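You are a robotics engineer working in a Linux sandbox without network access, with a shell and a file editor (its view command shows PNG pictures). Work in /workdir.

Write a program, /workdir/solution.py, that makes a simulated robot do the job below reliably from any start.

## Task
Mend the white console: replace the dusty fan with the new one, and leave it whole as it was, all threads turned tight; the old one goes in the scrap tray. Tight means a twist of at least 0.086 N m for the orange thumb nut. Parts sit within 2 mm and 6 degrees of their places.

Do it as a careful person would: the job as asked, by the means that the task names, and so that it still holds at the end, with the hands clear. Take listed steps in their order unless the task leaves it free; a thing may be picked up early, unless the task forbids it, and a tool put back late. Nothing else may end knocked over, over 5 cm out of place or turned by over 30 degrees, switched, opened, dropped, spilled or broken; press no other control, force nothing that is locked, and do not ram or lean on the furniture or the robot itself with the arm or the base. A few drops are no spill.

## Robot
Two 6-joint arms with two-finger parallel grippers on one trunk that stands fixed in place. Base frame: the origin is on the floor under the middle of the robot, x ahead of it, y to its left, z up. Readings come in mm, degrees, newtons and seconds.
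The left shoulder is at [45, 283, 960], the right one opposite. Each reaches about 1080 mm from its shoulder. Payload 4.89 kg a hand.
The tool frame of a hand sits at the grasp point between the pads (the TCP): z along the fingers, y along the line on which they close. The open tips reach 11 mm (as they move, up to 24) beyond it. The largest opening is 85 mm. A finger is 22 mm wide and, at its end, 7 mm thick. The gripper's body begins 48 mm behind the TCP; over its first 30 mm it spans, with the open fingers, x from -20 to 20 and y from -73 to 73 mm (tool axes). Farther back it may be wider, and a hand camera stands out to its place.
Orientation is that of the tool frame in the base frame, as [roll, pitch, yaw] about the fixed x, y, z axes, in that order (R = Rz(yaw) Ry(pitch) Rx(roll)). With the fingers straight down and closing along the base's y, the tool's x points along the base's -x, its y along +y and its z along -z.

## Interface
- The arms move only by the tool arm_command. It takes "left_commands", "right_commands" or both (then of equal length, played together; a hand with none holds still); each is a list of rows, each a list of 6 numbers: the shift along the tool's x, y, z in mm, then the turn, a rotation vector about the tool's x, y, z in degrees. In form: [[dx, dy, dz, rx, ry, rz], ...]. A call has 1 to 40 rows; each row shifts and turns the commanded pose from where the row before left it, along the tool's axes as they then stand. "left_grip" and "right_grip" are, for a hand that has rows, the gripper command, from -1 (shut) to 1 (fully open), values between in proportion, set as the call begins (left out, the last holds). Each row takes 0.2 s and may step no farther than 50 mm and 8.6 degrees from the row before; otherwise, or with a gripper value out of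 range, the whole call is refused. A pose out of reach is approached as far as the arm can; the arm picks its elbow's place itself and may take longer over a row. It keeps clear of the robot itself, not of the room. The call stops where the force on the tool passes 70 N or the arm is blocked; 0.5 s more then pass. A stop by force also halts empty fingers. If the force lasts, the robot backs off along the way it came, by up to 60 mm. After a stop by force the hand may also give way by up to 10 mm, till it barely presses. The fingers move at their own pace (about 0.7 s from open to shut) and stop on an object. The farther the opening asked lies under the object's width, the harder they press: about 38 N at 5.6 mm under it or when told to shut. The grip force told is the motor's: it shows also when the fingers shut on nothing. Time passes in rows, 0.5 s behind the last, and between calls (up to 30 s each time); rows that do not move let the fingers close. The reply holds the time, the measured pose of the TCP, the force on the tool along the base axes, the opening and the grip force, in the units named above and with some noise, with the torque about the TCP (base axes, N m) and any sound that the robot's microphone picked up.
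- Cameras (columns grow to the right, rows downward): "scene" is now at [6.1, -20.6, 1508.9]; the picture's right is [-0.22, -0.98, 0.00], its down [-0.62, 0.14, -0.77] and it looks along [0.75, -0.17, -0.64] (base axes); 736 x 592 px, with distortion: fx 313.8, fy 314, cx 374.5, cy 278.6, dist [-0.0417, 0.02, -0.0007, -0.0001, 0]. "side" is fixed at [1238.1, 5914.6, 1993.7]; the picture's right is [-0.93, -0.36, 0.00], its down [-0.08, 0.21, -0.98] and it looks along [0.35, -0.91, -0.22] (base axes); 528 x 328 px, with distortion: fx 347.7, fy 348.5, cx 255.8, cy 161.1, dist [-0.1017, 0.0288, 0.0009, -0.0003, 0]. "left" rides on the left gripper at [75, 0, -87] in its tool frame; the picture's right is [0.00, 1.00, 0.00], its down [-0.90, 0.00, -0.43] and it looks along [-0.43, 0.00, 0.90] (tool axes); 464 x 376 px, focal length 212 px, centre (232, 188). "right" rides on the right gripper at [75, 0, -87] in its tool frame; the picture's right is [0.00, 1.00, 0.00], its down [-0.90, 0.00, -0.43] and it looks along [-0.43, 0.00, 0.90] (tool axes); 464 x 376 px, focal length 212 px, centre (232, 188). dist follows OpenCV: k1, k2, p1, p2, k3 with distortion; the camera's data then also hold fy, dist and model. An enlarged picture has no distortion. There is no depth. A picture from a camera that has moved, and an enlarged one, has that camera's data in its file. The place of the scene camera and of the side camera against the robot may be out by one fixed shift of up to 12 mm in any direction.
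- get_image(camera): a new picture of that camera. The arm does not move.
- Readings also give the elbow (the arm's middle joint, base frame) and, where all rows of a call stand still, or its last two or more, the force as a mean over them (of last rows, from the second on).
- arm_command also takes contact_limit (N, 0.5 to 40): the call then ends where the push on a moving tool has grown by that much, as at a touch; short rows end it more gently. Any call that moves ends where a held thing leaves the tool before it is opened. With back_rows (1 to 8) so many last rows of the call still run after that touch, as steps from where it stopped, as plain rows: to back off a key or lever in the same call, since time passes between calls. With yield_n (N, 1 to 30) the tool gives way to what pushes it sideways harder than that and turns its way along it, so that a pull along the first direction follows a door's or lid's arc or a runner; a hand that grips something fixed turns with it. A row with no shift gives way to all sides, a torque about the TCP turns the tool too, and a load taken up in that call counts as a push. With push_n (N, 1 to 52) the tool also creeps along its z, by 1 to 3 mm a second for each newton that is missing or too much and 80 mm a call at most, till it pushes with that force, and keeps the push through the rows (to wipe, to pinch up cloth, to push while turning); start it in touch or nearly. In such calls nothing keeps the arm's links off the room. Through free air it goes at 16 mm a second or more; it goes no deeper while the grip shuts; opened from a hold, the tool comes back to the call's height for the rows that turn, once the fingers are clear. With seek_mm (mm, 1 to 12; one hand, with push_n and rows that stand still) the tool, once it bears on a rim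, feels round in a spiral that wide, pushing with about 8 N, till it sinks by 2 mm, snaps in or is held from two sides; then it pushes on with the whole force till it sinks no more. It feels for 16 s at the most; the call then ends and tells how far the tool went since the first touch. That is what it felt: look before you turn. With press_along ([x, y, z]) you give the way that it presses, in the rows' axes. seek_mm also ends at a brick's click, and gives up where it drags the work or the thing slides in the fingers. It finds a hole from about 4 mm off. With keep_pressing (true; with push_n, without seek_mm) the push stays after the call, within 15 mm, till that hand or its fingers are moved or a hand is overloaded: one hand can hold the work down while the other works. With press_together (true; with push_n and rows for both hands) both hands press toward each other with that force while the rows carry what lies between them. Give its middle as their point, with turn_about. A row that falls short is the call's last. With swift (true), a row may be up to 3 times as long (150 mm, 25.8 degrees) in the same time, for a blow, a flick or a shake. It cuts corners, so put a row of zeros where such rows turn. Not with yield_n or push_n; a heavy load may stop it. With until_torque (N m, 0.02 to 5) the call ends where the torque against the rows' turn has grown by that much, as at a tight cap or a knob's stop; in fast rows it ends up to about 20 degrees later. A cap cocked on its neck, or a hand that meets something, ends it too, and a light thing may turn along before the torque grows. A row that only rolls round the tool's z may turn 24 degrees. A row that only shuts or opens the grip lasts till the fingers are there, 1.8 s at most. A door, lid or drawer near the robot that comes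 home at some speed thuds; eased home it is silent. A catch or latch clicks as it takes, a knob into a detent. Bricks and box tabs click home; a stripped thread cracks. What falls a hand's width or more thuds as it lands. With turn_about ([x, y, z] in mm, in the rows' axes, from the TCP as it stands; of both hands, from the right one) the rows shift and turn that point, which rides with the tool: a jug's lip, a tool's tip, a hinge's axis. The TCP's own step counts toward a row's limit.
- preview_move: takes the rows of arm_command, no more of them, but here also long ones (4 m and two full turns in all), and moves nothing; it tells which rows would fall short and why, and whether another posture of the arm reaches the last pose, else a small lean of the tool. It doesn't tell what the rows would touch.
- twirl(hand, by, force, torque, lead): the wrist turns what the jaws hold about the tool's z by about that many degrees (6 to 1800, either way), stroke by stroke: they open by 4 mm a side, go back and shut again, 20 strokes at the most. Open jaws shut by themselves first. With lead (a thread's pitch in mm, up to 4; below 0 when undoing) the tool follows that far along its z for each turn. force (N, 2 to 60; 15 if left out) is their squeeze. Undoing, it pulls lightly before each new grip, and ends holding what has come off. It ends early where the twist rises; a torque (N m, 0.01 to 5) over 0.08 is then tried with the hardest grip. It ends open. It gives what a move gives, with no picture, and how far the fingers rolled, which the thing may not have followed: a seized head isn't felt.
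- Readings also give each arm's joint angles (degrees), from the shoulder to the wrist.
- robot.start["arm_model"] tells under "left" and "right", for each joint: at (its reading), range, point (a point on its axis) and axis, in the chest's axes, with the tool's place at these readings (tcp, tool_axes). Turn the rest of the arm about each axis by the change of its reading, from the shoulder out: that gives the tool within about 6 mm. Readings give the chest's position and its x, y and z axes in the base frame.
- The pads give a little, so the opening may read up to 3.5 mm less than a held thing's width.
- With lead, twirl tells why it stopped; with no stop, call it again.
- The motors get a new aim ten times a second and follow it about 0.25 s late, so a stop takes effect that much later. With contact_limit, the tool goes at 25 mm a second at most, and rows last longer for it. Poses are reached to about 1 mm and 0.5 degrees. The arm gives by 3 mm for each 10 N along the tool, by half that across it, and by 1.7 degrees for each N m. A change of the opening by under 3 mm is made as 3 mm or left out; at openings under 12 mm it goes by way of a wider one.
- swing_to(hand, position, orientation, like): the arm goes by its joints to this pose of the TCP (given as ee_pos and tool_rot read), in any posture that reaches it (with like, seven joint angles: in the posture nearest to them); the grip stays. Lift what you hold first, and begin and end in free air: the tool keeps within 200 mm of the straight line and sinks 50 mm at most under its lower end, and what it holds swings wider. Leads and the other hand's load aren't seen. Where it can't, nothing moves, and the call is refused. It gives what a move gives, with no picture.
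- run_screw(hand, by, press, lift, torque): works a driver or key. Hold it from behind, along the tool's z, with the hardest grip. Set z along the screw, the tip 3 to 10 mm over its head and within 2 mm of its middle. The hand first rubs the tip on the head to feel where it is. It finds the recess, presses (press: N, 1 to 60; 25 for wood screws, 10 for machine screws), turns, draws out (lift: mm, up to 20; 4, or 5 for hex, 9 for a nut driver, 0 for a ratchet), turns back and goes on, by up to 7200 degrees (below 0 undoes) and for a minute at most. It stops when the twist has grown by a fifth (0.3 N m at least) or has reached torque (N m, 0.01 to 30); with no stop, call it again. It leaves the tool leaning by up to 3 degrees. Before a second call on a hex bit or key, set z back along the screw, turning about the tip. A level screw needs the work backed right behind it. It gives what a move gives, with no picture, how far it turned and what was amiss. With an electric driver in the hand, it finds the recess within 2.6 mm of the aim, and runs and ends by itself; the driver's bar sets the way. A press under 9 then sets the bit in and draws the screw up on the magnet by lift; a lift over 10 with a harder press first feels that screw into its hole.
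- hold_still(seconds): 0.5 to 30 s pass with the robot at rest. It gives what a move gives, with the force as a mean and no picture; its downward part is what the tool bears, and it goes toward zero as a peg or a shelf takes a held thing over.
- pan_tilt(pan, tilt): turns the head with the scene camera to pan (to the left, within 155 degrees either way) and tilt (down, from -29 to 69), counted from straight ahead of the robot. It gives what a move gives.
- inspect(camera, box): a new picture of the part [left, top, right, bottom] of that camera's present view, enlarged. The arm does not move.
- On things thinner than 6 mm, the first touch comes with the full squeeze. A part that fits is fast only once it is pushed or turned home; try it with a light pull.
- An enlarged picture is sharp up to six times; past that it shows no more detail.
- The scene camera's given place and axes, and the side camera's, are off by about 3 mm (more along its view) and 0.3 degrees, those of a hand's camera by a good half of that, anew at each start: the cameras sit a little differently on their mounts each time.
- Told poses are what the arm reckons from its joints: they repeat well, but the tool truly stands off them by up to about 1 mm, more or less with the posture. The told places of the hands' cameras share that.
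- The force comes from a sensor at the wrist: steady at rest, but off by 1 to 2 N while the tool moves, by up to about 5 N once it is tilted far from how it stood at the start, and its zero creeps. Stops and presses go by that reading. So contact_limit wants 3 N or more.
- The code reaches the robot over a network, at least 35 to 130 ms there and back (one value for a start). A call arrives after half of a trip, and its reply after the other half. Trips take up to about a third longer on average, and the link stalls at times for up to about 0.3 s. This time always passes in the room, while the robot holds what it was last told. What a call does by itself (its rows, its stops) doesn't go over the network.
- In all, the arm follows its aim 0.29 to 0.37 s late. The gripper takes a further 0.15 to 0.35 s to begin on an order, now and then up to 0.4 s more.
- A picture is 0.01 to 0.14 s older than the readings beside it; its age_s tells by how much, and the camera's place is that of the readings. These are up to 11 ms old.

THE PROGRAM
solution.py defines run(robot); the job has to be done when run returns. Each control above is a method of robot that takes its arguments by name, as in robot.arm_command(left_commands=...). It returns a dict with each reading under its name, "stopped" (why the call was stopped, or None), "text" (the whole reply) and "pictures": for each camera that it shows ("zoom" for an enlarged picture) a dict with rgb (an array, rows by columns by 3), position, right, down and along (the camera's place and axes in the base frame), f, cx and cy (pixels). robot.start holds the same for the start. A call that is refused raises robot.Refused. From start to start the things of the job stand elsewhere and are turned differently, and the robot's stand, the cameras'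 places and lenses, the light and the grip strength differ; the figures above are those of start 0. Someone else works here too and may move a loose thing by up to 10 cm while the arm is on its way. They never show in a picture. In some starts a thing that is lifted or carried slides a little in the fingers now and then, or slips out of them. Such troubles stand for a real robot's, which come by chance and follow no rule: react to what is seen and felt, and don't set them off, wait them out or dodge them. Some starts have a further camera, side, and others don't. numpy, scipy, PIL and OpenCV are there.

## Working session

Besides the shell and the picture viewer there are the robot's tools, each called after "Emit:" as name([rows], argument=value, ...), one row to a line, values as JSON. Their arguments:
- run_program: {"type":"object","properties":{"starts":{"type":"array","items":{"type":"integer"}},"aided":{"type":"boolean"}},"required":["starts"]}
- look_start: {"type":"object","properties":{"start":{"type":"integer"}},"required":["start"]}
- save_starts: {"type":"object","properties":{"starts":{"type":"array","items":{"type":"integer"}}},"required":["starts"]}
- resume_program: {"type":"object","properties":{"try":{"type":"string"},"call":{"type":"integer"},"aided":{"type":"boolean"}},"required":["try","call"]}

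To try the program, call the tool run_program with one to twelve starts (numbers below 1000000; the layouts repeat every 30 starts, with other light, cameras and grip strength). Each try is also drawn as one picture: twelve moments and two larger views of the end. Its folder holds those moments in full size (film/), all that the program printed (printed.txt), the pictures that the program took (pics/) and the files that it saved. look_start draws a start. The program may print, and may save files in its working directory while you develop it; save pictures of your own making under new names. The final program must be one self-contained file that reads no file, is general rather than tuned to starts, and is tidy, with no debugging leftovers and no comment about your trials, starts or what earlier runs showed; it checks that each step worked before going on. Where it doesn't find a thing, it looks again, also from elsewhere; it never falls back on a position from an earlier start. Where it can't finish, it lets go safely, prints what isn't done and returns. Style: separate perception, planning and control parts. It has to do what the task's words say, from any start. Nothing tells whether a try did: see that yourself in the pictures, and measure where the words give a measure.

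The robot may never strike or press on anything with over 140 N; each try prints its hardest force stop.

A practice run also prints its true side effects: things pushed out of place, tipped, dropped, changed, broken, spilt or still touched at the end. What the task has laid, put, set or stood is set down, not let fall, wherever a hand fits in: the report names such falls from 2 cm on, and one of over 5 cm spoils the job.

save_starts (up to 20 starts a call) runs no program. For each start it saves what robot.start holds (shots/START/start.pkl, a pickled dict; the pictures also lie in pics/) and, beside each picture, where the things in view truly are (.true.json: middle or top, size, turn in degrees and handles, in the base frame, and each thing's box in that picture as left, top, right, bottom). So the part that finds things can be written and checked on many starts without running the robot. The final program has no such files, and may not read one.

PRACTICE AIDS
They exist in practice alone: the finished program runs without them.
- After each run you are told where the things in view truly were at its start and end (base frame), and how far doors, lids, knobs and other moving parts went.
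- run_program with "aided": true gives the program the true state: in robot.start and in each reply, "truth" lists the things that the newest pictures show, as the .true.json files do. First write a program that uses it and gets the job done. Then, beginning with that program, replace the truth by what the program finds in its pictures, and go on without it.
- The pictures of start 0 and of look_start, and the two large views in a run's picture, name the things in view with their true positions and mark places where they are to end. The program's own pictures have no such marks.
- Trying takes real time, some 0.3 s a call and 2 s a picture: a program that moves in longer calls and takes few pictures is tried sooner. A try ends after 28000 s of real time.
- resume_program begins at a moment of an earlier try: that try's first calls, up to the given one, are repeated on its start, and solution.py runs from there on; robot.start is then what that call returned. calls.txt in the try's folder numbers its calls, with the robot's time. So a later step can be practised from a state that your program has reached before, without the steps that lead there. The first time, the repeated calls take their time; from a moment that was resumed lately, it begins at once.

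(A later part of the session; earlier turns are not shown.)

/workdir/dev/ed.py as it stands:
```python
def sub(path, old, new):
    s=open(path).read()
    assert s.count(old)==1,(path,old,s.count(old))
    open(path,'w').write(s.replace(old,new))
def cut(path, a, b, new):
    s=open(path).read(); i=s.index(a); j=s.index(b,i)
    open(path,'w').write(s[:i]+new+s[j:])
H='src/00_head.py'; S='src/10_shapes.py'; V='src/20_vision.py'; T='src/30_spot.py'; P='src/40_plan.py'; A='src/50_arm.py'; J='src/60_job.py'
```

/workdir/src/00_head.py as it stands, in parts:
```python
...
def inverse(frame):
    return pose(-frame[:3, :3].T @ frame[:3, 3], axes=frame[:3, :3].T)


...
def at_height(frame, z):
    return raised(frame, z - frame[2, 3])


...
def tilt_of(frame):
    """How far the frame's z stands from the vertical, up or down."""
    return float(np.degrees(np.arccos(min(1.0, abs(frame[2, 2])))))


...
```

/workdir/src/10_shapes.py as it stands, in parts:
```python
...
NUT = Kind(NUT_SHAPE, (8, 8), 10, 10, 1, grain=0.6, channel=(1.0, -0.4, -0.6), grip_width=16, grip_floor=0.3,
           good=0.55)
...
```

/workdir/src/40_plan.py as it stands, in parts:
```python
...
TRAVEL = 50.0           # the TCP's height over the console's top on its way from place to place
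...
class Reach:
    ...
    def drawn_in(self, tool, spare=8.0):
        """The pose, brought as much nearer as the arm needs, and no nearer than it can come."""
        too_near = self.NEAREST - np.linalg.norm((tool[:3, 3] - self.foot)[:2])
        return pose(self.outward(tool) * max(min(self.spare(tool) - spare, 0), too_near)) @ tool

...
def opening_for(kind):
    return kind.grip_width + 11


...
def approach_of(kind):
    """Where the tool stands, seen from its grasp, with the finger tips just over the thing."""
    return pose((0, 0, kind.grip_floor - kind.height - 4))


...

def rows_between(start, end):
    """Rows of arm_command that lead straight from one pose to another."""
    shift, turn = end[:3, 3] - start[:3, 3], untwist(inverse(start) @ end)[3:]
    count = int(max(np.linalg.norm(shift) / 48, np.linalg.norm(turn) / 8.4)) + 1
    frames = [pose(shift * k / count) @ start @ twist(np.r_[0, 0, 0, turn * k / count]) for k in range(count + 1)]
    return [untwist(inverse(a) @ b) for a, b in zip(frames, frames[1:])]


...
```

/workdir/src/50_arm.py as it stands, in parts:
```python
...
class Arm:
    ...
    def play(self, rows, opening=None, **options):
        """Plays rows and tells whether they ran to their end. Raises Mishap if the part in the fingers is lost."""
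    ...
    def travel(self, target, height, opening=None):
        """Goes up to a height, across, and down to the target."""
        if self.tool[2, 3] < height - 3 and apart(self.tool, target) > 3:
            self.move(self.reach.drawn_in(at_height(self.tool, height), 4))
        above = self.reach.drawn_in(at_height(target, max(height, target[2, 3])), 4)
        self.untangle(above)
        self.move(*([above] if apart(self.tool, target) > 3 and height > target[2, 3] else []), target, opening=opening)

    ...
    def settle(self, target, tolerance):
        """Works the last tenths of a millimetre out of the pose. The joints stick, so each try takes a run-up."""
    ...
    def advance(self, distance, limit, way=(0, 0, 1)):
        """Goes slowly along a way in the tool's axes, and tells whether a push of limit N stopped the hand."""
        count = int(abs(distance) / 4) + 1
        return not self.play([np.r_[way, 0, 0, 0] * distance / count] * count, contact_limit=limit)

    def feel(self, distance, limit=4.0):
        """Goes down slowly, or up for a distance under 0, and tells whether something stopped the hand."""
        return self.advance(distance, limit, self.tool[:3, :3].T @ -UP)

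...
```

```bash
cd /workdir && cat src/60_job.py
```

```text
# ======================================================================================================
# The job
# ======================================================================================================

USUAL_TOP = 818.0           # about the height of the console's top on a work bench: where the search begins
REST = (400.0, 640.0, 1150.0)   # where the left hand waits
TIGHT = 0.12                # N m; the job asks for 0.086 at least
STROKE = 2 * WRIST_STOP
THREAD_LENGTH = 4.0         # a nut takes this far over its seat
ATTEMPTS = 7


class Job:
    def __init__(self, robot):
        self.robot = robot
        self.arm = Arm(robot, "right")
        self.console = None
        self.ground = Ground()
        self.spots = {}
        blades = circle((0, 0), 12, 12)
        self.hatch = Part("hatch", HATCH, is_grey, box((0, 0), (60, 60), 6), raised(pose(), HATCH_SEAT), 6, 25)
        self.filter = Part("dust filter", FILTER, is_grey, box((0, 0), (40, 40), 6), raised(pose(), FILTER_SEAT), 12)
        self.guard = Part("guard", GUARD, is_grey, circle((0, 0), 4, 10), raised(pose(), GUARD_SEAT), 10)
        self.old_fan = Part("dusty fan", FAN, is_brown, blades, raised(pose(), FAN_SEAT), 25)
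        self.new_fan = Part("new fan", FAN, is_blue, blades, raised(pose(), FAN_SEAT), 25)
        self.nuts = [Part(f"{which} nut", NUT, is_orange, circle((0, 0), 5, 10), rim=8, push=6)
                     for which in ("first", "second")]
        self.tray = Part("scrap tray", TRAY, is_red, box((0, 0), (48, 43), 15))
        self.stack = [self.hatch, self.filter, *self.nuts, self.guard]
        self.parts = [self.hatch, self.filter, self.guard, self.old_fan, self.new_fan, *self.nuts, self.tray]
        for part in (*self.stack, self.old_fan):
            part.seated = True

    def steps(self):
        """The job as a list of what is to be done, the method that does it, and that method's arguments."""
        return [("find the console", self.find_console), ("look over the bench", self.survey),
                *[(f"take out the {part.name}", self.take_out, part) for part in self.stack],
                ("put the dusty fan in the scrap tray", self.scrap),
                *[(f"fit the {part.name}", self.put_in, part) for part in [self.new_fan, *self.stack[::-1]]],
                ("check the work", self.check)]

    @staticmethod
    def attempt(method, *arguments):
        for _ in range(ATTEMPTS):
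            try:
                return method(*arguments)
            except Mishap as mishap:
                reason = str(mishap)
                print(f"Setback: {reason}.")
        raise Unfinished(reason)

    # ---- Getting about

    @property
    def top(self):
        return self.console[2, 3]

    def travel(self, target, opening=None):
        self.arm.travel(target, self.top + TRAVEL, opening)

    def hover(self, place, height=TRAVEL):
        """Brings the hand over a place and facing it, as near as it reaches, and opens it if it is empty."""
        place = trued(place, 12)
        distance = (self.top + height + tilt_of(place) - place[2, 3]) / place[2, 2]
        tool = self.arm.reach.leaned(place @ pose((0, 0, distance)) @ DOWN, place[:3, 3], tilt_of(place))
        self.travel(self.arm.reach.drawn_in(tool), None if self.arm.load else WIDE_OPEN)

    def carry_over(self, place):
        """Brings the held part over a place, turned as it is to lie there."""
        self.travel(self.arm.reach.drawn_in(at_height(place @ inverse(self.arm.held), self.top + TRAVEL), 4))

    def things(self, but=None):
        """The kinds and places of the console and of what lies about it."""
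        lying = [part for part in self.parts if part.place is not None and not part.seated]
        return [(CONSOLE, self.console)] + [(p.kind, p.place) for p in lying if p not in (but, self.arm.load)]

    def obstacles(self, but=None):
        return np.vstack([carry(self.console, WELL_EDGES), *[outline(*thing) for thing in self.things(but)]])

    # ---- Finding the console

    def console_guesses(self):
        """Places that look like the console, in the first pictures and then in new ones from elsewhere."""
        plane = pose((550, -150, USUAL_TOP))
        pictures = self.robot.start["pictures"]
        other = Arm(self.robot, "left")
        views = [View(pictures["scene"]), self.arm.view_of(pictures["right"]), other.view_of(pictures["left"])]
        other.travel(pose(REST) @ DOWN, REST[2])
        for bearing in (0, 45, -45, 20):
            guesses = sorted((spot_console(view, plane, 650) for view in views), key=lambda guess: -guess[0])
            yield from (place for likeness, place in guesses if likeness > 0.35)
            station = at_height(pose(self.arm.reach.foot, bearing) @ pose((550, 0, 0)), USUAL_TOP + 220)
            self.arm.travel(station @ DOWN, station[2, 3], WIDE_OPEN)
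            views = [self.arm.look(), View(self.robot.get_image(camera="scene")["pictures"]["scene"])]

    def find_console(self):
        for guess in self.console_guesses():
            outward = self.arm.reach.outward(guess)
            self.console = turned_near(guess, np.degrees(np.arctan2(outward[1], outward[0])) - 90, 180)
            self.hover(self.console @ pose((-80, 0, 0)), OVERVIEW)
            view = self.arm.look()
            likeness, place = max((spot_console(view, raised(self.console, height), 60, 2.5)
                                   for height in range(-36, 37, 12)), key=lambda guess: guess[0])
            if likeness > 0.4:
                self.console = turned_near(place, yaw_of(self.console), 180)
                self.arm.balance = white_balance(view, self.console)
                if self.measure_console():
                    return
        raise Unfinished("the console is not to be seen")

    def measure_console(self):
        """Finds the console's exact pose and the camera's error, by a touch and by pictures from two sides."""
        self.hover(self.console, TRAVEL + 25)
        self.arm.travel(self.console @ pose((-95, 0, TRAVEL)) @ DOWN, self.top + TRAVEL + 25, 14)
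        if not self.arm.feel_down_to(self.top):
            return False
        self.console = at_height(self.console, self.arm.tool[2, 3] - tip_reach(self.arm.width))
        views, places = [], []
        for turn in (180, 0):
            self.hover(self.console @ pose(yaw=turn), TRAVEL + 12)
            views.append(self.arm.look())
            guesses = [raised(self.console, height) for height in (-4, -2, 0, 2, 4)]
            found = locate(views[-1], CLOSED_CONSOLE, guesses, 12, 4, FREE, count=2)[0]
            if found.merit < CLOSED_CONSOLE.good:
                return False
            places.append(found.place)
        self.arm.camera_error, self.console = calibrate(views, places, self.top)
        return True

    def sight_console(self, view):
        """Follows the console in the little play that its cradle leaves it."""
        found = locate(view, CONSOLE, [self.console], 2, 1, LYING, count=1)[0]
        if found.merit >= CONSOLE.good:
            self.console = found.place

    # ---- Finding the other things

    def levels(self, part):
        """The heights on which a part may lie."""
        levels = [BOARD_TOP, BENCH_TOP]
        if part.seat is not None:
            levels += [BOARD_TOP + TRAY_FLOOR, part.seat[2, 3], part.seat[2, 3] + part.rim, 0.0]
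        return self.top + np.unique(levels)

    def stations(self):
        return [self.console @ pose((x, y, 0)) for x, y in ((-130, 0), (-390, -50), (260, 0), (-260, 90), (0, -120))]

    def floor_at(self, place):
        """The lowest and the highest level on which a fallen thing may stand at a place."""
        u, v = np.abs(carry(inverse(self.console), place[:3, 3])[:2])
        if max(u, v) < WELL_HALF:
            return self.top + FAN_SEAT, self.top
        if u < CONSOLE.half[0] and v < CONSOLE.half[1]:
            return self.top + FILTER_SEAT, self.top
        return self.top + BENCH_TOP, self.top + BOARD_TOP + 8

    def spot(self, view, part, tilted=False):
        """The likely places of a part in a picture taken from high up."""
        below = pose(view.camera[:3, 3] + 90 * view.camera[:3, 2], yaw_of(self.console))
        fits = locate(view, part.kind, [at_height(below, level) for level in self.levels(part)], 260, 180, FREE)
        if tilted and part.kind is not NUT:
            fits += locate_tilted(view, part.kind, at_height(levelled(view.tool), self.top - 30), 120, self.floor_at)
        places = [other.place for other in self.nuts if part.kind is NUT and other is not part]
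        known = len(places)
        for found in sorted(fits, key=lambda f: -f.merit):
            if (found.merit > part.kind.good - 0.2 and part.has_colour(view, found.place)
                    and all(view.pixels_apart(found.place, place) > 8 for place in places)):
                places.append(found.place)
        return places[known:]

    def survey(self):
        """Finds the new fan, the tray, and spots for the part in the hand and for those that are to come out."""
        wanted = [part for part in self.parts if part is self.arm.load or part.seated and part in self.stack]
        self.ground = Ground()
        for station in self.stations():
            self.hover(station, OVERVIEW)
            view = self.arm.look()
            self.ground.add(view, self.console)
            for part in (self.new_fan, self.tray):
                if part.place is None:
                    part.place = next(iter(self.spot(view, part)), None)
            spots = parking_plan(self.ground, self.console, self.arm.reach, [p.kind for p in wanted], self.things())
            if spots and self.new_fan.place is not None and self.tray.place is not None:
                self.spots.update(zip(wanted, spots))
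                return
        raise Unfinished("the new fan, the scrap tray or room for the parts is not to be seen")

    def examine(self, part, guess):
        """The exact place of a loose part that lies about at a guess, flat or tilted, or None."""
        views = []
        for shift in (self.arm.mount[0, 3], 0):
            try:
                self.hover(eased(guess, 30) @ pose((shift, 0, 0)))
            except Blocked:
                return None
            views.append(self.arm.look(part.kind.surround(guess, 16)))
        guesses = [at_height(levelled(guess), level) for level in self.levels(part) if abs(level - guess[2, 3]) < 15]
        guesses += [guess]
        if part.kind is not NUT:
            guesses += [guess @ twist(np.r_[0, 0, 0, 12 * np.cos(way), 12 * np.sin(way), 0])
                        for way in np.arange(6) * np.pi / 3]
        if part.kind in (HATCH, FILTER):
            guesses += [guess @ pose(yaw=90)]   # their outlines are square
        fits = locate_in_both(views, part.kind, guesses)
        found = part.best_of(views[-1], sorted(fits, key=lambda f: 0.02 * min(tilt_of(f.place), 4) - f.merit))
        return None if found is None else trued(found.place)

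    def guesses(self, part):
        """Where a loose part may be: where it last was, and then where it shows from high up."""
        if not part.dropped:
            yield part.place
        last = pose(part.place[:3, 3], yaw_of(self.console))
        for station in [last, *[last @ pose((x, y, 0)) for x, y in ((90, 0), (-90, 0), (0, -80), (0, 80))],
                        *self.stations()]:
            self.hover(station, OVERVIEW)
            yield from self.spot(self.arm.look(), part, tilted=True)[:2]

    def find(self, part):
        for guess in self.guesses(part):
            guess = best_grasp(part.kind, guess, yaw_of(self.console), self.obstacles(part))
            for side in (0, 180):
                place = self.examine(part, guess @ pose(yaw=side))
                if place is not None:
                    part.place, part.dropped = turned_near(place, yaw_of(part.place), part.kind.period), False
                    return
        raise Unfinished(f"the {part.name} is not to be seen")

    def sight_in_console(self, part):
        """Looks for a part in its seat, and tells whether it is there."""
        self.hover(self.console)
        view = self.arm.look()
        self.sight_console(view)
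        if part.seat is None:
            self.assign_studs(view)
        part.place = self.console @ part.seat
        if part.kind.radius < 50:
            view = self.arm.look(part.kind.surround(part.place, 8))
        found = part.best_of(view, locate(view, part.kind, [part.place], 3, 4, LYING if part.kind is NUT else FREE))
        if found is not None:
            part.place = found.place
        return found is not None

    def assign_studs(self, view):
        seats = [pose((x, y, NUT_SEAT)) for x, y in product((-STUD_PITCH, STUD_PITCH), repeat=2)]
        seats = [seat for seat in seats if self.nuts[0].has_colour(view, self.console @ seat)]
        if len(seats) != len(self.nuts):
            raise Mishap("the two thumb nuts are not to be seen")
        for nut, seat in zip(self.nuts, seats):
            nut.seat, nut.place = seat, self.console @ seat

    # ---- Taking and laying down

    def take(self, part):
        """Gets a part into the fingers and lifts it clear, wherever it is."""
        if self.arm.load is part:
            return
        if not (part.seated and self.sight_in_console(part)):
            self.find(part)
            part.seated = apart(part.place, self.console @ part.seat) < 4
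        if part.seated and part.kind is NUT:
            self.unscrew(part)
        else:
            self.close_on(part)
        if self.arm.feel(-(part.rim + 0.4 * part.push if part.seated else 4), limit=15 + part.push):
            self.arm.release()
            raise Mishap(f"the {part.name} is stuck")
        part.seated = False
        height = max(self.top + TRAVEL, self.arm.tool[2, 3] + 10)
        self.arm.move(self.arm.reach.drawn_in(at_height(self.arm.tool, height), 4))
        if tilt_of(self.arm.tool @ self.arm.held) > 3:
            self.carry_over(levelled(self.arm.tool @ self.arm.held))

    def reach_round(self, part, grasp):
        """Brings the open fingers down on both sides of a part."""
        above = grasp @ approach_of(part.kind)
        self.travel(above, opening_for(part.kind))
        self.arm.settle(above, 0.45 if part.kind is NUT else 1.0)
        self.arm.advance((inverse(self.arm.tool) @ grasp)[2, 3], limit=6)
        if (inverse(self.arm.tool) @ grasp)[2, 3] > 2.5:
            raise Mishap(f"something is in the way of the fingers at the {part.name}")

    def close_on(self, part):
        place = best_grasp(part.kind, trued(part.place), yaw_of(self.console), self.obstacles(part))
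        part.place = turned_near(place, yaw_of(part.place), 180) if part.kind is not NUT else place
        grasp = grasp_in_reach(part.kind, place, self.arm.reach)
        if self.arm.reach.spare(grasp) < 0:
            raise Unfinished(f"the {part.name} is out of reach")
        self.reach_round(part, grasp)
        self.arm.grip(part)

    def measure_held(self, view=None):
        """Finds how the part sits in the fingers, and tells whether it could be made out."""
        kind = self.arm.load.kind
        if view is None or kind.radius < 50:
            view = self.arm.look(kind.surround(self.arm.tool @ self.arm.held, 8))
        found = locate_held(view.behind(), kind, view.tool @ self.arm.held)
        if found is not None:
            self.arm.held = inverse(view.tool) @ found.place
        return found is not None

    def set_down(self, tool):
        """Lowers the held part until it stands, about where the tool has this pose, and lets go of it.

        Tells whether it did.
        """
        part = self.arm.load
        self.travel(raised(tool, 30))
        if not self.arm.feel_down_to(tool[2, 3] - 14) or self.arm.tool[2, 3] > tool[2, 3] + 8:
            return False
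        part.place = levelled(self.arm.tool @ self.arm.held)
        self.arm.release(6 if part is self.old_fan else 11)
        self.arm.move(self.arm.reach.drawn_in(raised(self.arm.tool, 30), 2))
        return True

    def lay_aside(self):
        """Lays the held part on its spot."""
        part = self.arm.load
        if part not in self.spots:
            self.survey()
        spot = max((self.spots[part] @ pose(yaw=turn) for turn in (0, 180)),
                   key=lambda place: min(self.arm.reach.spare(place @ inverse(self.arm.held)), 15))
        self.carry_over(spot)
        if part.kind is not NUT:
            self.measure_held()
        if not self.set_down(spot @ inverse(self.arm.held)):
            del self.spots[part]
            raise Mishap(f"the spot for the {part.name} is not free")

    def take_out(self, part):
        self.take(part)
        self.lay_aside()

    def scrap(self):
        self.take(self.old_fan)
        self.find(self.tray)
        self.measure_held()
        tool = pose_in_tray(levelled(self.tray.place), self.arm.held, self.arm.reach, yaw_of(self.console),
                            self.obstacles())
        if tool is None:
            raise Unfinished("the scrap tray is out of reach")
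        if not (self.set_down(tool) and self.fan_is_in_tray()):
            raise Mishap("the dusty fan did not come to lie on the tray's floor")

    def fan_is_in_tray(self):
        self.find(self.tray)
        self.find(self.old_fan)
        corners = carry(inverse(self.tray.place) @ self.old_fan.place, FAN.corners)
        return (np.abs(corners) < (*TRAY.half, TRAY.height)).all()

    # ---- Fitting

    def lower_over_seat(self, part):
        """Lowers the held part over its seat until it bears, and gives the tool's height for it to be home."""
        self.carry_over(self.console @ part.seat)
        view = self.arm.look()
        if part.kind is not NUT and not self.measure_held(view):
            raise Mishap(f"the {part.name} is not to be made out in the fingers")
        self.sight_console(view)
        tool = self.console @ part.seat @ inverse(self.arm.held)
        self.arm.move(raised(tool, part.rim + 8))
        self.arm.settle(raised(tool, part.rim + 8), 0.4)
        self.arm.feel_down_to(tool[2, 3] - 6)
        return tool[2, 3]

    def put_in(self, part):
        if self.arm.load:
            self.lay_aside()    # after a setback, begin with a fresh hold
        self.take(part)
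        if tilt_of(self.arm.held) > 8:
            raise Mishap(f"the {part.name} is held askew")
        home = self.lower_over_seat(part)
        if part.kind is NUT:
            if not self.arm.seek(part.push):
                raise Mishap(f"the {part.name} does not go onto its stud")
            self.screw_on(part)
        else:
            if self.arm.tool[2, 3] > home + 2:
                self.arm.seek(part.push)
            self.arm.feel_down_to(home - 3 - 0.4 * part.push, part.push)
            if self.arm.tool[2, 3] > home + 2:
                raise Mishap(f"the {part.name} does not go into its seat")
            self.arm.release()
            part.seated = True
        if not self.sits_right(part):
            raise Mishap(f"the {part.name} does not sit right")

    def sits_right(self, part):
        if not self.sight_in_console(part):
            return False
        seat = turned_near(self.console @ part.seat, yaw_of(part.place), part.kind.period)
        return np.abs(carry(part.place, part.kind.corners) - carry(seat, part.kind.corners)).max() < 2

    # ---- The thumb nuts

    def comes_along(self):
        """Tries the nut in the fingers with a light pull."""
        before = self.arm.tool[2, 3]
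        self.arm.play([[0, 0, -2.5, 0, 0, 0], STILL])
        return self.arm.tool[2, 3] > before + 1.2

    def wind_up(self, nut, wrist):
        """Rolls the hand to an angle of its wrist, and gives the grasp at that angle for the nut in its seat."""
        self.arm.roll_to(wrist)
        return pose((self.console @ nut.seat)[:3, 3], yaw_of(self.arm.tool @ DOWN)) @ grasp_of(NUT)

    def unscrew(self, nut):
        """Ends with the nut off its thread and in the fingers."""
        self.hover(self.console @ nut.seat)
        grasp = self.wind_up(nut, WRIST_STOP)
        self.reach_round(nut, grasp)
        rise = travel_in(STROKE)
        for stroke in range(1, 15):
            self.arm.play([STILL, *roll_rows(-STROKE, -rise)], opening=0)
            if self.arm.width < NUT.grip_width - 3.5:
                raise Mishap(f"the fingers did not get hold of the {nut.name}")
            pulled = stroke * rise > THREAD_LENGTH - 1
            if pulled and self.comes_along():
                self.arm.load, self.arm.held = nut, inverse(grasp_of(NUT))
                return
            too_high = self.arm.tool[2, 3] + 2.5 * pulled - (grasp[2, 3] + min(stroke * rise, THREAD_LENGTH))
            self.arm.play([STILL, *roll_rows(STROKE, too_high)], opening=NUT.grip_width + 8)
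        raise Unfinished(f"the {nut.name} does not come off")

    def screw_on(self, nut):
        """Takes a new hold of the nut that rests on its stud, turns it down until it is tight, and lets go of it."""
        self.arm.release()
        grasp = self.wind_up(nut, -WRIST_STOP)
        nut.seated, nut.place = True, grasp @ inverse(grasp_of(NUT))
        self.arm.move(raised(grasp, THREAD_LENGTH))
        self.arm.settle(raised(grasp, THREAD_LENGTH), 0.45)
        self.arm.grip(nut)
        self.arm.feel(6)
        self.arm.play([[0, 0, 1, 0, 0, 0]])
        self.arm.load = None
        to_go = THREAD_LENGTH
        for _ in range(14):
            start = self.arm.wrist
            ran_free = self.arm.play([STILL, *roll_rows(WRIST_STOP - start, travel_in(STROKE))], opening=0,
                                     until_torque=TIGHT / 2)
            to_go = max(to_go - travel_in(self.arm.wrist - start), 0)
            too_high = self.arm.tool[2, 3] - grasp[2, 3] - to_go
            self.arm.play([STILL, *roll_rows(-WRIST_STOP - self.arm.wrist, too_high)], opening=NUT.grip_width + 8)
            if not ran_free and self.tighten():
                if to_go > 2:
                    raise Mishap(f"the {nut.name} binds on its thread")
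                return
        raise Mishap(f"the {nut.name} does not get tight")

    def tighten(self):
        """Turns the nut in small steps, and tells whether the twist rose to what is wanted.

        The twist is read with the hand at rest, when it is no more than what the thread holds.
        """
        self.arm.play([STILL] * 4)
        zero, twists = self.arm.torque, [0.0, 0.0]
        self.arm.play([STILL], opening=0)
        while min(twists[-2:]) < TIGHT and len(twists) < (40 if max(twists) > TIGHT / 3 else 14):
            self.arm.play([*roll_rows(3 if twists[-1] > 0.8 * TIGHT else 6), STILL, STILL])
            twists.append(self.arm.torque - zero)
        self.arm.play([STILL], opening=NUT.grip_width + 8)
        return min(twists[-2:]) >= TIGHT

    # ---- The end

    def check(self):
        if self.arm.load is self.old_fan or not self.fan_is_in_tray():
            self.scrap()
        if self.arm.load or not self.sits_right(self.hatch):
            self.put_in(self.hatch)

    def let_go(self):
        """Lays down what the hand may hold, and lifts the hand clear."""
        if self.arm.load:
            self.lay_aside()
        self.arm.move(self.arm.reach.drawn_in(at_height(self.arm.tool, USUAL_TOP + OVERVIEW + 40)))


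def run(robot):
    job = Job(robot)
    steps = job.steps()
    try:
        while steps:
            job.attempt(*steps[0][1:])
            del steps[0]
    except (Unfinished, robot.Refused) as trouble:
        print(f"Stopped: {trouble}. Not done: {'; '.join(name for name, *_ in steps)}.")
    try:
        job.attempt(job.let_go)
    except (Unfinished, robot.Refused) as trouble:
        print(f"The hand is not clear: {trouble}.")
```

```bash
cd /workdir && ls runs | tail -8; ls runs/031*; cat dev/debug.py; cat dev/build.sh; cat dev/lg dev/full dev/drop.sh; cat dev/resume.py; ls dev/ex
```

```text
024_start13
025_start13
026_start13
027_start13
028_start13
029_start13
030_start13
031_start13
calls.txt
film
film.png
fits.pkl
log.txt
pics
printed.txt
solution.py
v001.pkl
v002.pkl
v003.pkl
v004.pkl
v005.pkl
v006.pkl
v007.pkl
v008.pkl
v009.pkl
v010.pkl
v011.pkl
v012.pkl
v013.pkl
v014.pkl
v015.pkl
v016.pkl
v017.pkl
v018.pkl
v019.pkl
v020.pkl
v021.pkl
v022.pkl
v023.pkl
v024.pkl
v025.pkl
v026.pkl
v027.pkl
v028.pkl
v029.pkl
v030.pkl
v031.pkl
v032.pkl
v033.pkl
v034.pkl
v035.pkl
v036.pkl
v037.pkl
v038.pkl
v039.pkl
v040.pkl
v041.pkl
v042.pkl
v043.pkl
v044.pkl
v045.pkl
v046.pkl
v047.pkl
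v048.pkl
v049.pkl
v050.pkl
v051.pkl
v052.pkl
v053.pkl
v054.pkl
v055.pkl
v056.pkl
v057.pkl
v058.pkl
v059.pkl
v060.pkl
v061.pkl
v062.pkl
v063.pkl
v064.pkl
v065.pkl
v066.pkl
v067.pkl
v068.pkl
v069.pkl
v070.pkl


# ---- development only
import pickle as _pk, os as _os, traceback as _tb, time as _time
_log = open("log.txt", "w", buffering=1); _n = [0]; _t = [0]; _calls = [0]
np.set_printoptions(precision=2, suppress=True, linewidth=200)
def _S(T): return '%s y%.2f t%.2f' % (T[:3, 3], yaw_of(T), tilt_of(T))
_J = [None]; _seen = set(); _T = [None]
def _C(T):
    j = _J[0]
    return _S(T if j is None or j.console is None else inverse(j.console) @ T)
def L(*a): print(*a, file=_log)
class _Robot:
    def __init__(s, r): s.r = r; s.start = r.start; s.Refused = r.Refused
    def __getattr__(s, n):
        f = getattr(s.r, n)
        def call(**k):
            rep = f(**k); _calls[0] += 1
            if 't' in rep: _t[0] = rep['t']
            if 'right_ee_pos' in rep:
                rows = k.get('right_commands', [])
                T = pose(rep['right_ee_pos'], axes=Rotation.from_euler('xyz', rep['right_tool_rot'], degrees=True).as_matrix())
                extra = [l for l in rep['text'].split('\n') if not l.startswith(('t:', 'left_', 'right_', 'chest', 'head pan', 'stopped in row', 'left joints', 'right joints'))]
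                L('  #%d t%.0f %s n%d %s' % (_calls[0], rep['t'], '' if n == 'arm_command' else n, len(rows), {a[-6:]: round(b, 2) for a, b in k.items() if not isinstance(b, (list, str))}),
                  _C(T @ DOWN), 'j%.0f' % rep['right_joint angles'][-1], 'F', rep['right_contact_force'], 'Tz', rep['right_ft_torque'][2], 'w', rep['right_width'], rep['right_finger_force'], (rep['stopped'] or '').replace('(right hand): ','').replace('the force on the tool changed by as much as was asked','touch').split('; the commanded')[0][:150], *extra)
            if rep.get('truth'): _T[0] = rep['truth']
            for x in rep.get('truth') or []:
                if 'centre' in x and any(w in x['name'] for w in ('fan', 'nut', 'guard', 'filter', 'tray', 'white')):
                    key = (x['name'], tuple(x['centre']), x.get('yaw'), x.get('tilt'))
                    if key not in _seen:
                        _seen.add(key); j = _J[0]
                        T = pose((*x['centre'][:2], x['foot_top_z'][0]), x.get('yaw') or 0)
                        L('      TRUE', x['name'], _C(T), 'tilt', x.get('tilt'), {a: b for a, b in x.items() if a not in ('name', 'centre', 'yaw', 'tilt', 'foot_top_z', 'size', 'box')})
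            return rep
        return call
_look = Arm.look
def look(self, points=None):
    v = _look(self, points); _n[0] += 1; v.n = _n[0]
    j = _J[0]
    _pk.dump(dict(v.__dict__, rgb=np.clip(v.rgb, 0, 255).astype(np.uint8), console=j.console, truth=_T[0], held=self.held, load=self.load and self.load.name), open('v%03d.pkl' % v.n, 'wb'))
    L('  #%d view %d%s' % (_calls[0], v.n, '' if points is None else ' zoom'))
    return v
Arm.look = look
_locate = locate
_names = {id(globals()[n]): n for n in 'HATCH FILTER GUARD FAN NUT TRAY CONSOLE CLOSED_CONSOLE'.split()}
def locate(view, kind, guesses, *a, **k):
    t = _time.process_time(); fs = _locate(view, kind, guesses, *a, **k)
    if not fs: L('    fit none'); return fs
    _pk.dump((getattr(view, 'n', 0), _names[id(kind)], guesses, a, k, [(f.place, f.quality, f.seen) for f in fs], view.screens), open('fits.pkl', 'ab'))
    L('    fit v%d %s' % (getattr(view, 'n', 0), _names[id(kind)]), _C(fs[0].place), 'vs guess', untwist(inverse(guesses[0]) @ fs[0].place), 'q', [round(f.merit, 2) for f in fs[:4]], 'seen %.2f' % fs[0].seen, '%.1fs' % (_time.process_time() - t))
    return fs
def _trace(name):
    f = getattr(Job, name)
    def g(self, *a, **k):
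        L('%s %s t%.0f #%d' % (name, ' '.join(x.name for x in a if isinstance(x, Part)), _t[0], _calls[0]))
        try: r = f(self, *a, **k)
        except (Mishap, Unfinished) as e:
            L('!!', name, type(e).__name__, e); raise
        if name == 'measure_console': L('   console', _S(self.console), 'cam', untwist(self.arm.camera_error), 'bal', self.arm.balance)
        if name == 'survey': L('   ', [(p.name, _C(s)) for p, s in self.spots.items()], _C(self.tray.place), _C(self.new_fan.place))
        if name in ('measure_held', 'close_on'): L('    held', untwist(grasp_of(self.arm.load.kind) @ self.arm.held))
        return r
    setattr(Job, name, g)
for _name in 'find_console measure_console survey find take close_on measure_held set_down take_out lay_aside scrap lower_over_seat examine put_in unscrew screw_on tighten check let_go'.split():
    if hasattr(Job, _name): _trace(_name)
_init = Job.__init__
def _i(self, robot): _J[0] = self; _init(self, robot)
Job.__init__ = _i
_steps = Job.steps
_RESUME = None; _EXPERIMENT = None
_PF = ('seat', 'place', 'seated', 'dropped')
def _state(j):
    a = j.arm; ix = lambda p: None if p is None else j.parts.index(p)
    st = j.robot.start
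    start = {k: v for k, v in st.items() if k not in ('pictures', 'truth')}
    start['pictures'] = {'right': dict(st['pictures']['right'], rgb=np.zeros(np.shape(st['pictures']['right']['rgb']), np.uint8))}
    return dict(call=_calls[0], start=start, console=j.console, spots={ix(p): s for p, s in j.spots.items()}, parts=[{k: getattr(p, k) for k in _PF} for p in j.parts],
                arm=dict(camera_error=a.camera_error, balance=a.balance, held=a.held), load=ix(a.load))
def _restore(j, s):
    j.console = s['console']; j.spots = {j.parts[i]: v for i, v in s['spots'].items()}
    for p, d in zip(j.parts, s['parts']): p.__dict__.update(d)
    j.arm.__dict__.update(s['arm']); j.arm.load = None if s['load'] is None else j.parts[s['load']]
def steps(self):
    out = []
    def wrapped(i, f):
        def g(*a):
            if not _os.path.exists('state%02d.pkl' % i):
                _pk.dump(dict(_state(self), step=i), open('state%02d.pkl' % i, 'wb')); L('STEP %d call %d' % (i, _calls[0]))
            return f(*a)
        return g
    out = [(s[0], wrapped(i, s[1]), *s[2:]) for i, s in enumerate(_steps(self))]
    if _RESUME:
        _restore(self, _RESUME); self.arm.note(self.robot.r.start); out = out[_RESUME['step']:_RESUME.get('end')]
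    if _EXPERIMENT: return [('experiment', _EXPERIMENT, self)]
    return out
Job.steps = steps
_run = run
def run(robot):
    r = _Robot(robot)
    if _RESUME: r.start = _RESUME['start']; _calls[0] = _RESUME['call']
    try: _run(r)
    except Exception: _tb.print_exc(); _tb.print_exc(file=_log)
    print('time', _t[0], 'calls', _calls[0], 'views', _n[0])
def _true(name, near=None):
    c = [x for x in _T[0] if name in x['name'] and 'centre' in x]
    if not c: return 'unseen'
    near = _J[0].arm.tool if near is None else near
    x = min(c, key=lambda x: np.hypot(*(np.array(x['centre'][:2]) - near[:2, 3])))
    return '%s tilt %s' % (_C(pose((*x['centre'][:2], x['foot_top_z'][0]), x.get('yaw') or 0)), x.get('tilt'))
_TN = {'hatch': 'fan hatch', 'dust filter': 'dust filter', 'guard': 'fan guard', 'new fan': 'new fan', 'dusty fan': 'dusty fan', 'first nut': 'thumb nut', 'second nut': 'thumb nut', 'scrap tray': 'scrap tray'}
#!/bin/sh
cd /workdir
python3 - <<'PY'
import glob
open('solution.py','w').write('\n\n\n'.join(open(f).read().strip('\n') for f in sorted(glob.glob('src/[0-9]*.py')))+'\n')
PY
[ "$1" = clean ] || cat dev/debug.py >> solution.py
python3 -m py_compile solution.py && python3 -m pyflakes solution.py 2>/dev/null | head -20
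awk 'length>120 && !/^# ----/ {print FILENAME": "FNR" too long"}' src/*.py
wc -l solution.py
#!/bin/sh
# lg RUN [pattern-from] [n]: key lines of a log
sed -e "s/ right joints allow[^]]*\]//; s/ left joints allow[^]]*\]//" /workdir/runs/$1*/log.txt | grep -v "TRUE\|view [0-9]" | grep -v "^  #" | cut -c1-${2:-190}
#!/bin/sh
# full RUN from-pattern to-pattern [width]
sed -e "s/ right joints allow[^]]*\]//; s/ left joints allow[^]]*\]//" /workdir/runs/$1*/log.txt | awk "/$2/,/$3/" | grep -v "view [0-9]" | cut -c1-${4:-170}
#!/bin/sh
# drop.sh RUN STEP 'part expr' '[(u,v,moving),...]'
cd /workdir
cp dev/ex/drop_base.py dev/ex/drop.py
cat >> dev/ex/drop.py <<PY
def _EXPERIMENT(job):
    print('tray', _C(job.tray.place), 'fan', _C(job.new_fan.place))
    for a in $4: _drop(job, $3, *a)
    job.attempt(job.lay_aside)
PY
python3 dev/resume.py $1 $2 dev/ex/drop.py
"""resume.py RUN STEP [END] [experiment file]: builds solution.py to go on from that step"""
import sys,glob,pickle,zlib,base64,subprocess,os
os.chdir('/workdir'); subprocess.run(['dev/build.sh'])
d=glob.glob(f'runs/{sys.argv[1]}*')[0]
s=pickle.load(open(f'{d}/state{int(sys.argv[2]):02d}.pkl','rb'))
rest=sys.argv[3:]
if rest and rest[0].isdigit(): s['end']=int(rest.pop(0))
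with open('solution.py','a') as f:
    f.write('\nimport zlib as _z, base64 as _b\n_RESUME = _pk.loads(_z.decompress(_b.b64decode(%r)))\n'%base64.b64encode(zlib.compress(pickle.dumps(s))))
    if rest: f.write(open(rest[0]).read())
print('try',os.path.basename(d),'call',s['call'])
drop.py
drop_base.py
nutgrip.py
nutseek.py
reach.py
seekall.py
```

```bash
cd /workdir && cat runs/031*/printed.txt; dev/lg 031 200 | cut -c1-200 | grep -v "fit v" | tail -60; cat dev/ex/drop_base.py
```

```text
tray [-216.41   94.26  -66.96] y-0.09 t0.97 fan [-259.34  -62.3   -68.4 ] y2.88 t3.95
DROP guard -20 0 0 -> [-21.4    2.55 -27.55] y1.08 t0.12 tilt 11
    back in 21s, 14 calls, views 3-7 True [ 0.62  0.25  0.02 -0.1  -0.04  0.23] [-21.39   1.03  22.44] y1.08 t0.12 tilt 0
DROP guard -45 10 0 -> [-42.62   9.59 -26.54] y-89.92 t0.12 tilt 29
    back in 18s, 14 calls, views 8-12 True [ 1.28  0.24  1.05 -0.04  0.16 -0.1 ] [-44.74  10.19  23.47] y-89.92 t0.12 tilt 0
DROP guard -62 -10 0 -> [-32.7  -11.56 -50.58] y-89.92 t0.12 tilt 128
Setback: the arm did not get to where it was sent.
Setback: the arm did not get to where it was sent.
Setback: the arm did not get to where it was sent.
Setback: the arm did not get to where it was sent.
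Setback: the arm did not get to where it was sent.
Setback: the arm did not get to where it was sent.
Setback: the arm did not get to where it was sent.
Stopped: the arm did not get to where it was sent. Not done: experiment.
time 541.4 calls 333 views 70
examine guard t325 #183
examine guard t338 #191
close_on guard t347 #196
!! close_on Blocked the arm did not get to where it was sent
!! take Blocked the arm did not get to where it was sent
take guard t351 #198
find guard t351 #198
examine guard t351 #198
examine guard t353 #200
examine guard t363 #208
close_on guard t372 #213
!! close_on Blocked the arm did not get to where it was sent
!! take Blocked the arm did not get to where it was sent
take guard t377 #215
find guard t377 #215
examine guard t377 #215
examine guard t380 #217
examine guard t388 #225
examine guard t395 #229
examine guard t400 #234
examine guard t405 #238
examine guard t414 #245
close_on guard t423 #250
!! close_on Blocked the arm did not get to where it was sent
!! take Blocked the arm did not get to where it was sent
take guard t428 #252
find guard t428 #252
examine guard t428 #252
examine guard t430 #254
examine guard t439 #262
close_on guard t448 #267
!! close_on Blocked the arm did not get to where it was sent
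!! take Blocked the arm did not get to where it was sent
take guard t452 #269
find guard t452 #269
examine guard t452 #269
examine guard t454 #271
examine guard t463 #279
close_on guard t472 #284
!! close_on Blocked the arm did not get to where it was sent
!! take Blocked the arm did not get to where it was sent
take guard t476 #286
find guard t476 #286
examine guard t476 #286
close_on guard t480 #291
!! close_on Blocked the arm did not get to where it was sent
!! take Blocked the arm did not get to where it was sent
take guard t484 #293
find guard t484 #293
examine guard t484 #293
examine guard t486 #295
examine guard t495 #303
examine guard t504 #308
examine guard t509 #313
examine guard t515 #318
examine guard t525 #325
close_on guard t535 #330
!! close_on Blocked the arm did not get to where it was sent
!! take Blocked the arm did not get to where it was sent
let_go  t540 #332
def _drop(job, part, u, v, moving=0):
    """let go of the part at (u, v) of the console, from the carry height"""
    arm = job.arm
    if arm.load and tilt_of(arm.held) > 8: job.attempt(job.lay_aside); print('    laid', _true(_TN[part.name]))
    job.attempt(job.take, part)
    at = job.console @ pose((u, v, 0))
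    if moving:
        job.hover(at @ pose((-moving * 110, 0, 0)))
        rows = rows_between(arm.tool, pose(job.console[:3, 0] * moving * 150) @ arm.tool)
        try: arm.play(rows, opening=part.kind.grip_width + 25)
        except Mishap: pass
    else:
        job.carry_over(at); arm.play([STILL] * 3, opening=part.kind.grip_width + 20)
    arm.load = None; part.place = arm.tool @ arm.held; part.dropped = True; part.seated = False
    arm.play([STILL] * 5, opening=85); arm.look()
    t = _t[0]; c = _calls[0]; n = _n[0]
    print('DROP', part.name, u, v, moving, '->', _true(_TN[part.name])); L('DROP', part.name, u, v, _true(_TN[part.name]))
    job.attempt(job.take, part)
    ok = part.kind is NUT or job.measure_held()
    print('    back in %.0fs, %d calls, views %d-%d' % (_t[0] - t, _calls[0] - c, n, _n[0]), ok, untwist(grasp_of(part.kind) @ arm.held), _true(_TN[part.name]))
```

```bash
cd /workdir && grep -n -B3 -A3 "force\|blocked\|short" runs/031*/log.txt | sed -e "s/ right joints allow[^]]*\]//; s/ left joints allow[^]]*\]//" | grep -v "view [0-9]" | cut -c1-330 | head -90
```

```text
312-    fit v53 GUARD [-36.4  -11.55 -21.8 ] y-179.99 t51.89 vs guess [ 1.57 -0.38  5.22  0.16 51.9  -0.02] q [0.61, 0.61, 0.61, 0.6] seen 1.00 0.5s
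313-    fit v54 GUARD [-34.57 -11.99 -20.81] y179.71 t53.14 vs guess [-0.25  0.05  6.21 -1.57 53.12  0.63] q [0.61, 0.5, 0.48, 0.47] seen 1.00 0.5s
314-close_on guard t472 #284
315:  #285 t475  n4 {'t_grip': -0.32} [-65.28 -12.66  12.82] y-179.97 t52.09 j-97 F [-0.4, 1.5, 3.0] Tz -0.19 w 29.3 0.0 stopped in row 4 the force on the tool passed its limit at 70 N (the readings are from after the stop) stops so far: 1, the hardest at 70 N
316-  #286 t476  n3 {} [-65.14 -12.51  12.72] y-179.97 t51.99 j-97 F [1.0, 0.9, 0.9] Tz -0.2 w 29.3 0.0  stops so far: 1, the hardest at 70 N
317-!! close_on Blocked the arm did not get to where it was sent
318-!! take Blocked the arm did not get to where it was sent
--
392-    fit v69 GUARD [-36.51 -11.79 -21.8 ] y-179.89 t51.29 vs guess [ 2.61 -0.68  5.22  0.31 51.3  -0.15] q [0.62, 0.61, 0.6, 0.57] seen 1.00 0.5s
393-    fit v70 GUARD [-35.36 -12.01 -21.44] y179.94 t52.00 vs guess [ 1.47 -0.46  5.58  0.15 52.01 -0.2 ] q [0.76, 0.5, 0.49, 0.46] seen 1.00 0.5s
394-close_on guard t535 #330
395:  #331 t538  n4 {'t_grip': -0.32} [-65.99 -10.54  13.73] y179.73 t52.19 j-98 F [0.8, 1.0, 0.5] Tz -0.19 w 29.3 0.0 stopped in row 4 the force on the tool passed its limit at 70 N (the readings are from after the stop) stops so far: 2, the hardest at 70 N
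396-  #332 t540  n3 {} [-65.14 -11.81  13.62] y179.83 t52.19 j-98 F [1.0, 1.2, 0.3] Tz -0.22 w 29.3 0.0  stops so far: 2, the hardest at 70 N
397-!! close_on Blocked the arm did not get to where it was sent
398-!! take Blocked the arm did not get to where it was sent
```

```bash
cd /workdir && cat > /tmp/e1.py <<'EOF'
exec(open('dev/ed.py').read())
sub(J, '''        above = grasp @ approach_of(part.kind)
        self.travel(above, opening_for(part.kind))
        self.arm.settle(above, 0.45 if part.kind is NUT else 1.0)
        self.arm.advance((inverse(self.arm.tool) @ grasp)[2, 3], limit=6)
        if (inverse(self.arm.tool) @ grasp)[2, 3] > 2.5:
''', '''        above = grasp @ approach_of(part.kind)
        self.travel(self.arm.reach.drawn_in(at_height(above, self.top + TRAVEL + tilt_of(above) / 2), 4),
                    opening_for(part.kind))
        if self.arm.creep_to(above):
            self.arm.settle(above, 0.45 if part.kind is NUT else 1.0)
            self.arm.advance((inverse(self.arm.tool) @ grasp)[2, 3], limit=6)
        if (inverse(self.arm.tool) @ grasp)[2, 3] > 2.5:
''')
sub(A, '''    def feel(self, distance, limit=4.0):
''', '''    def creep_to(self, target):
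        """Goes slowly to a pose, and tells whether it got there without a touch."""
        return self.play(rows_between(self.tool, target, 4), contact_limit=6)

    def feel(self, distance, limit=4.0):
''')
sub(P, '''def rows_between(start, end):
''', '''def rows_between(start, end, step=48.0):
''')
sub(P, '''np.linalg.norm(shift) / 48,''', '''np.linalg.norm(shift) / step,''')
EOF
python3 /tmp/e1.py && dev/build.sh
```

```text
1633 solution.py
```

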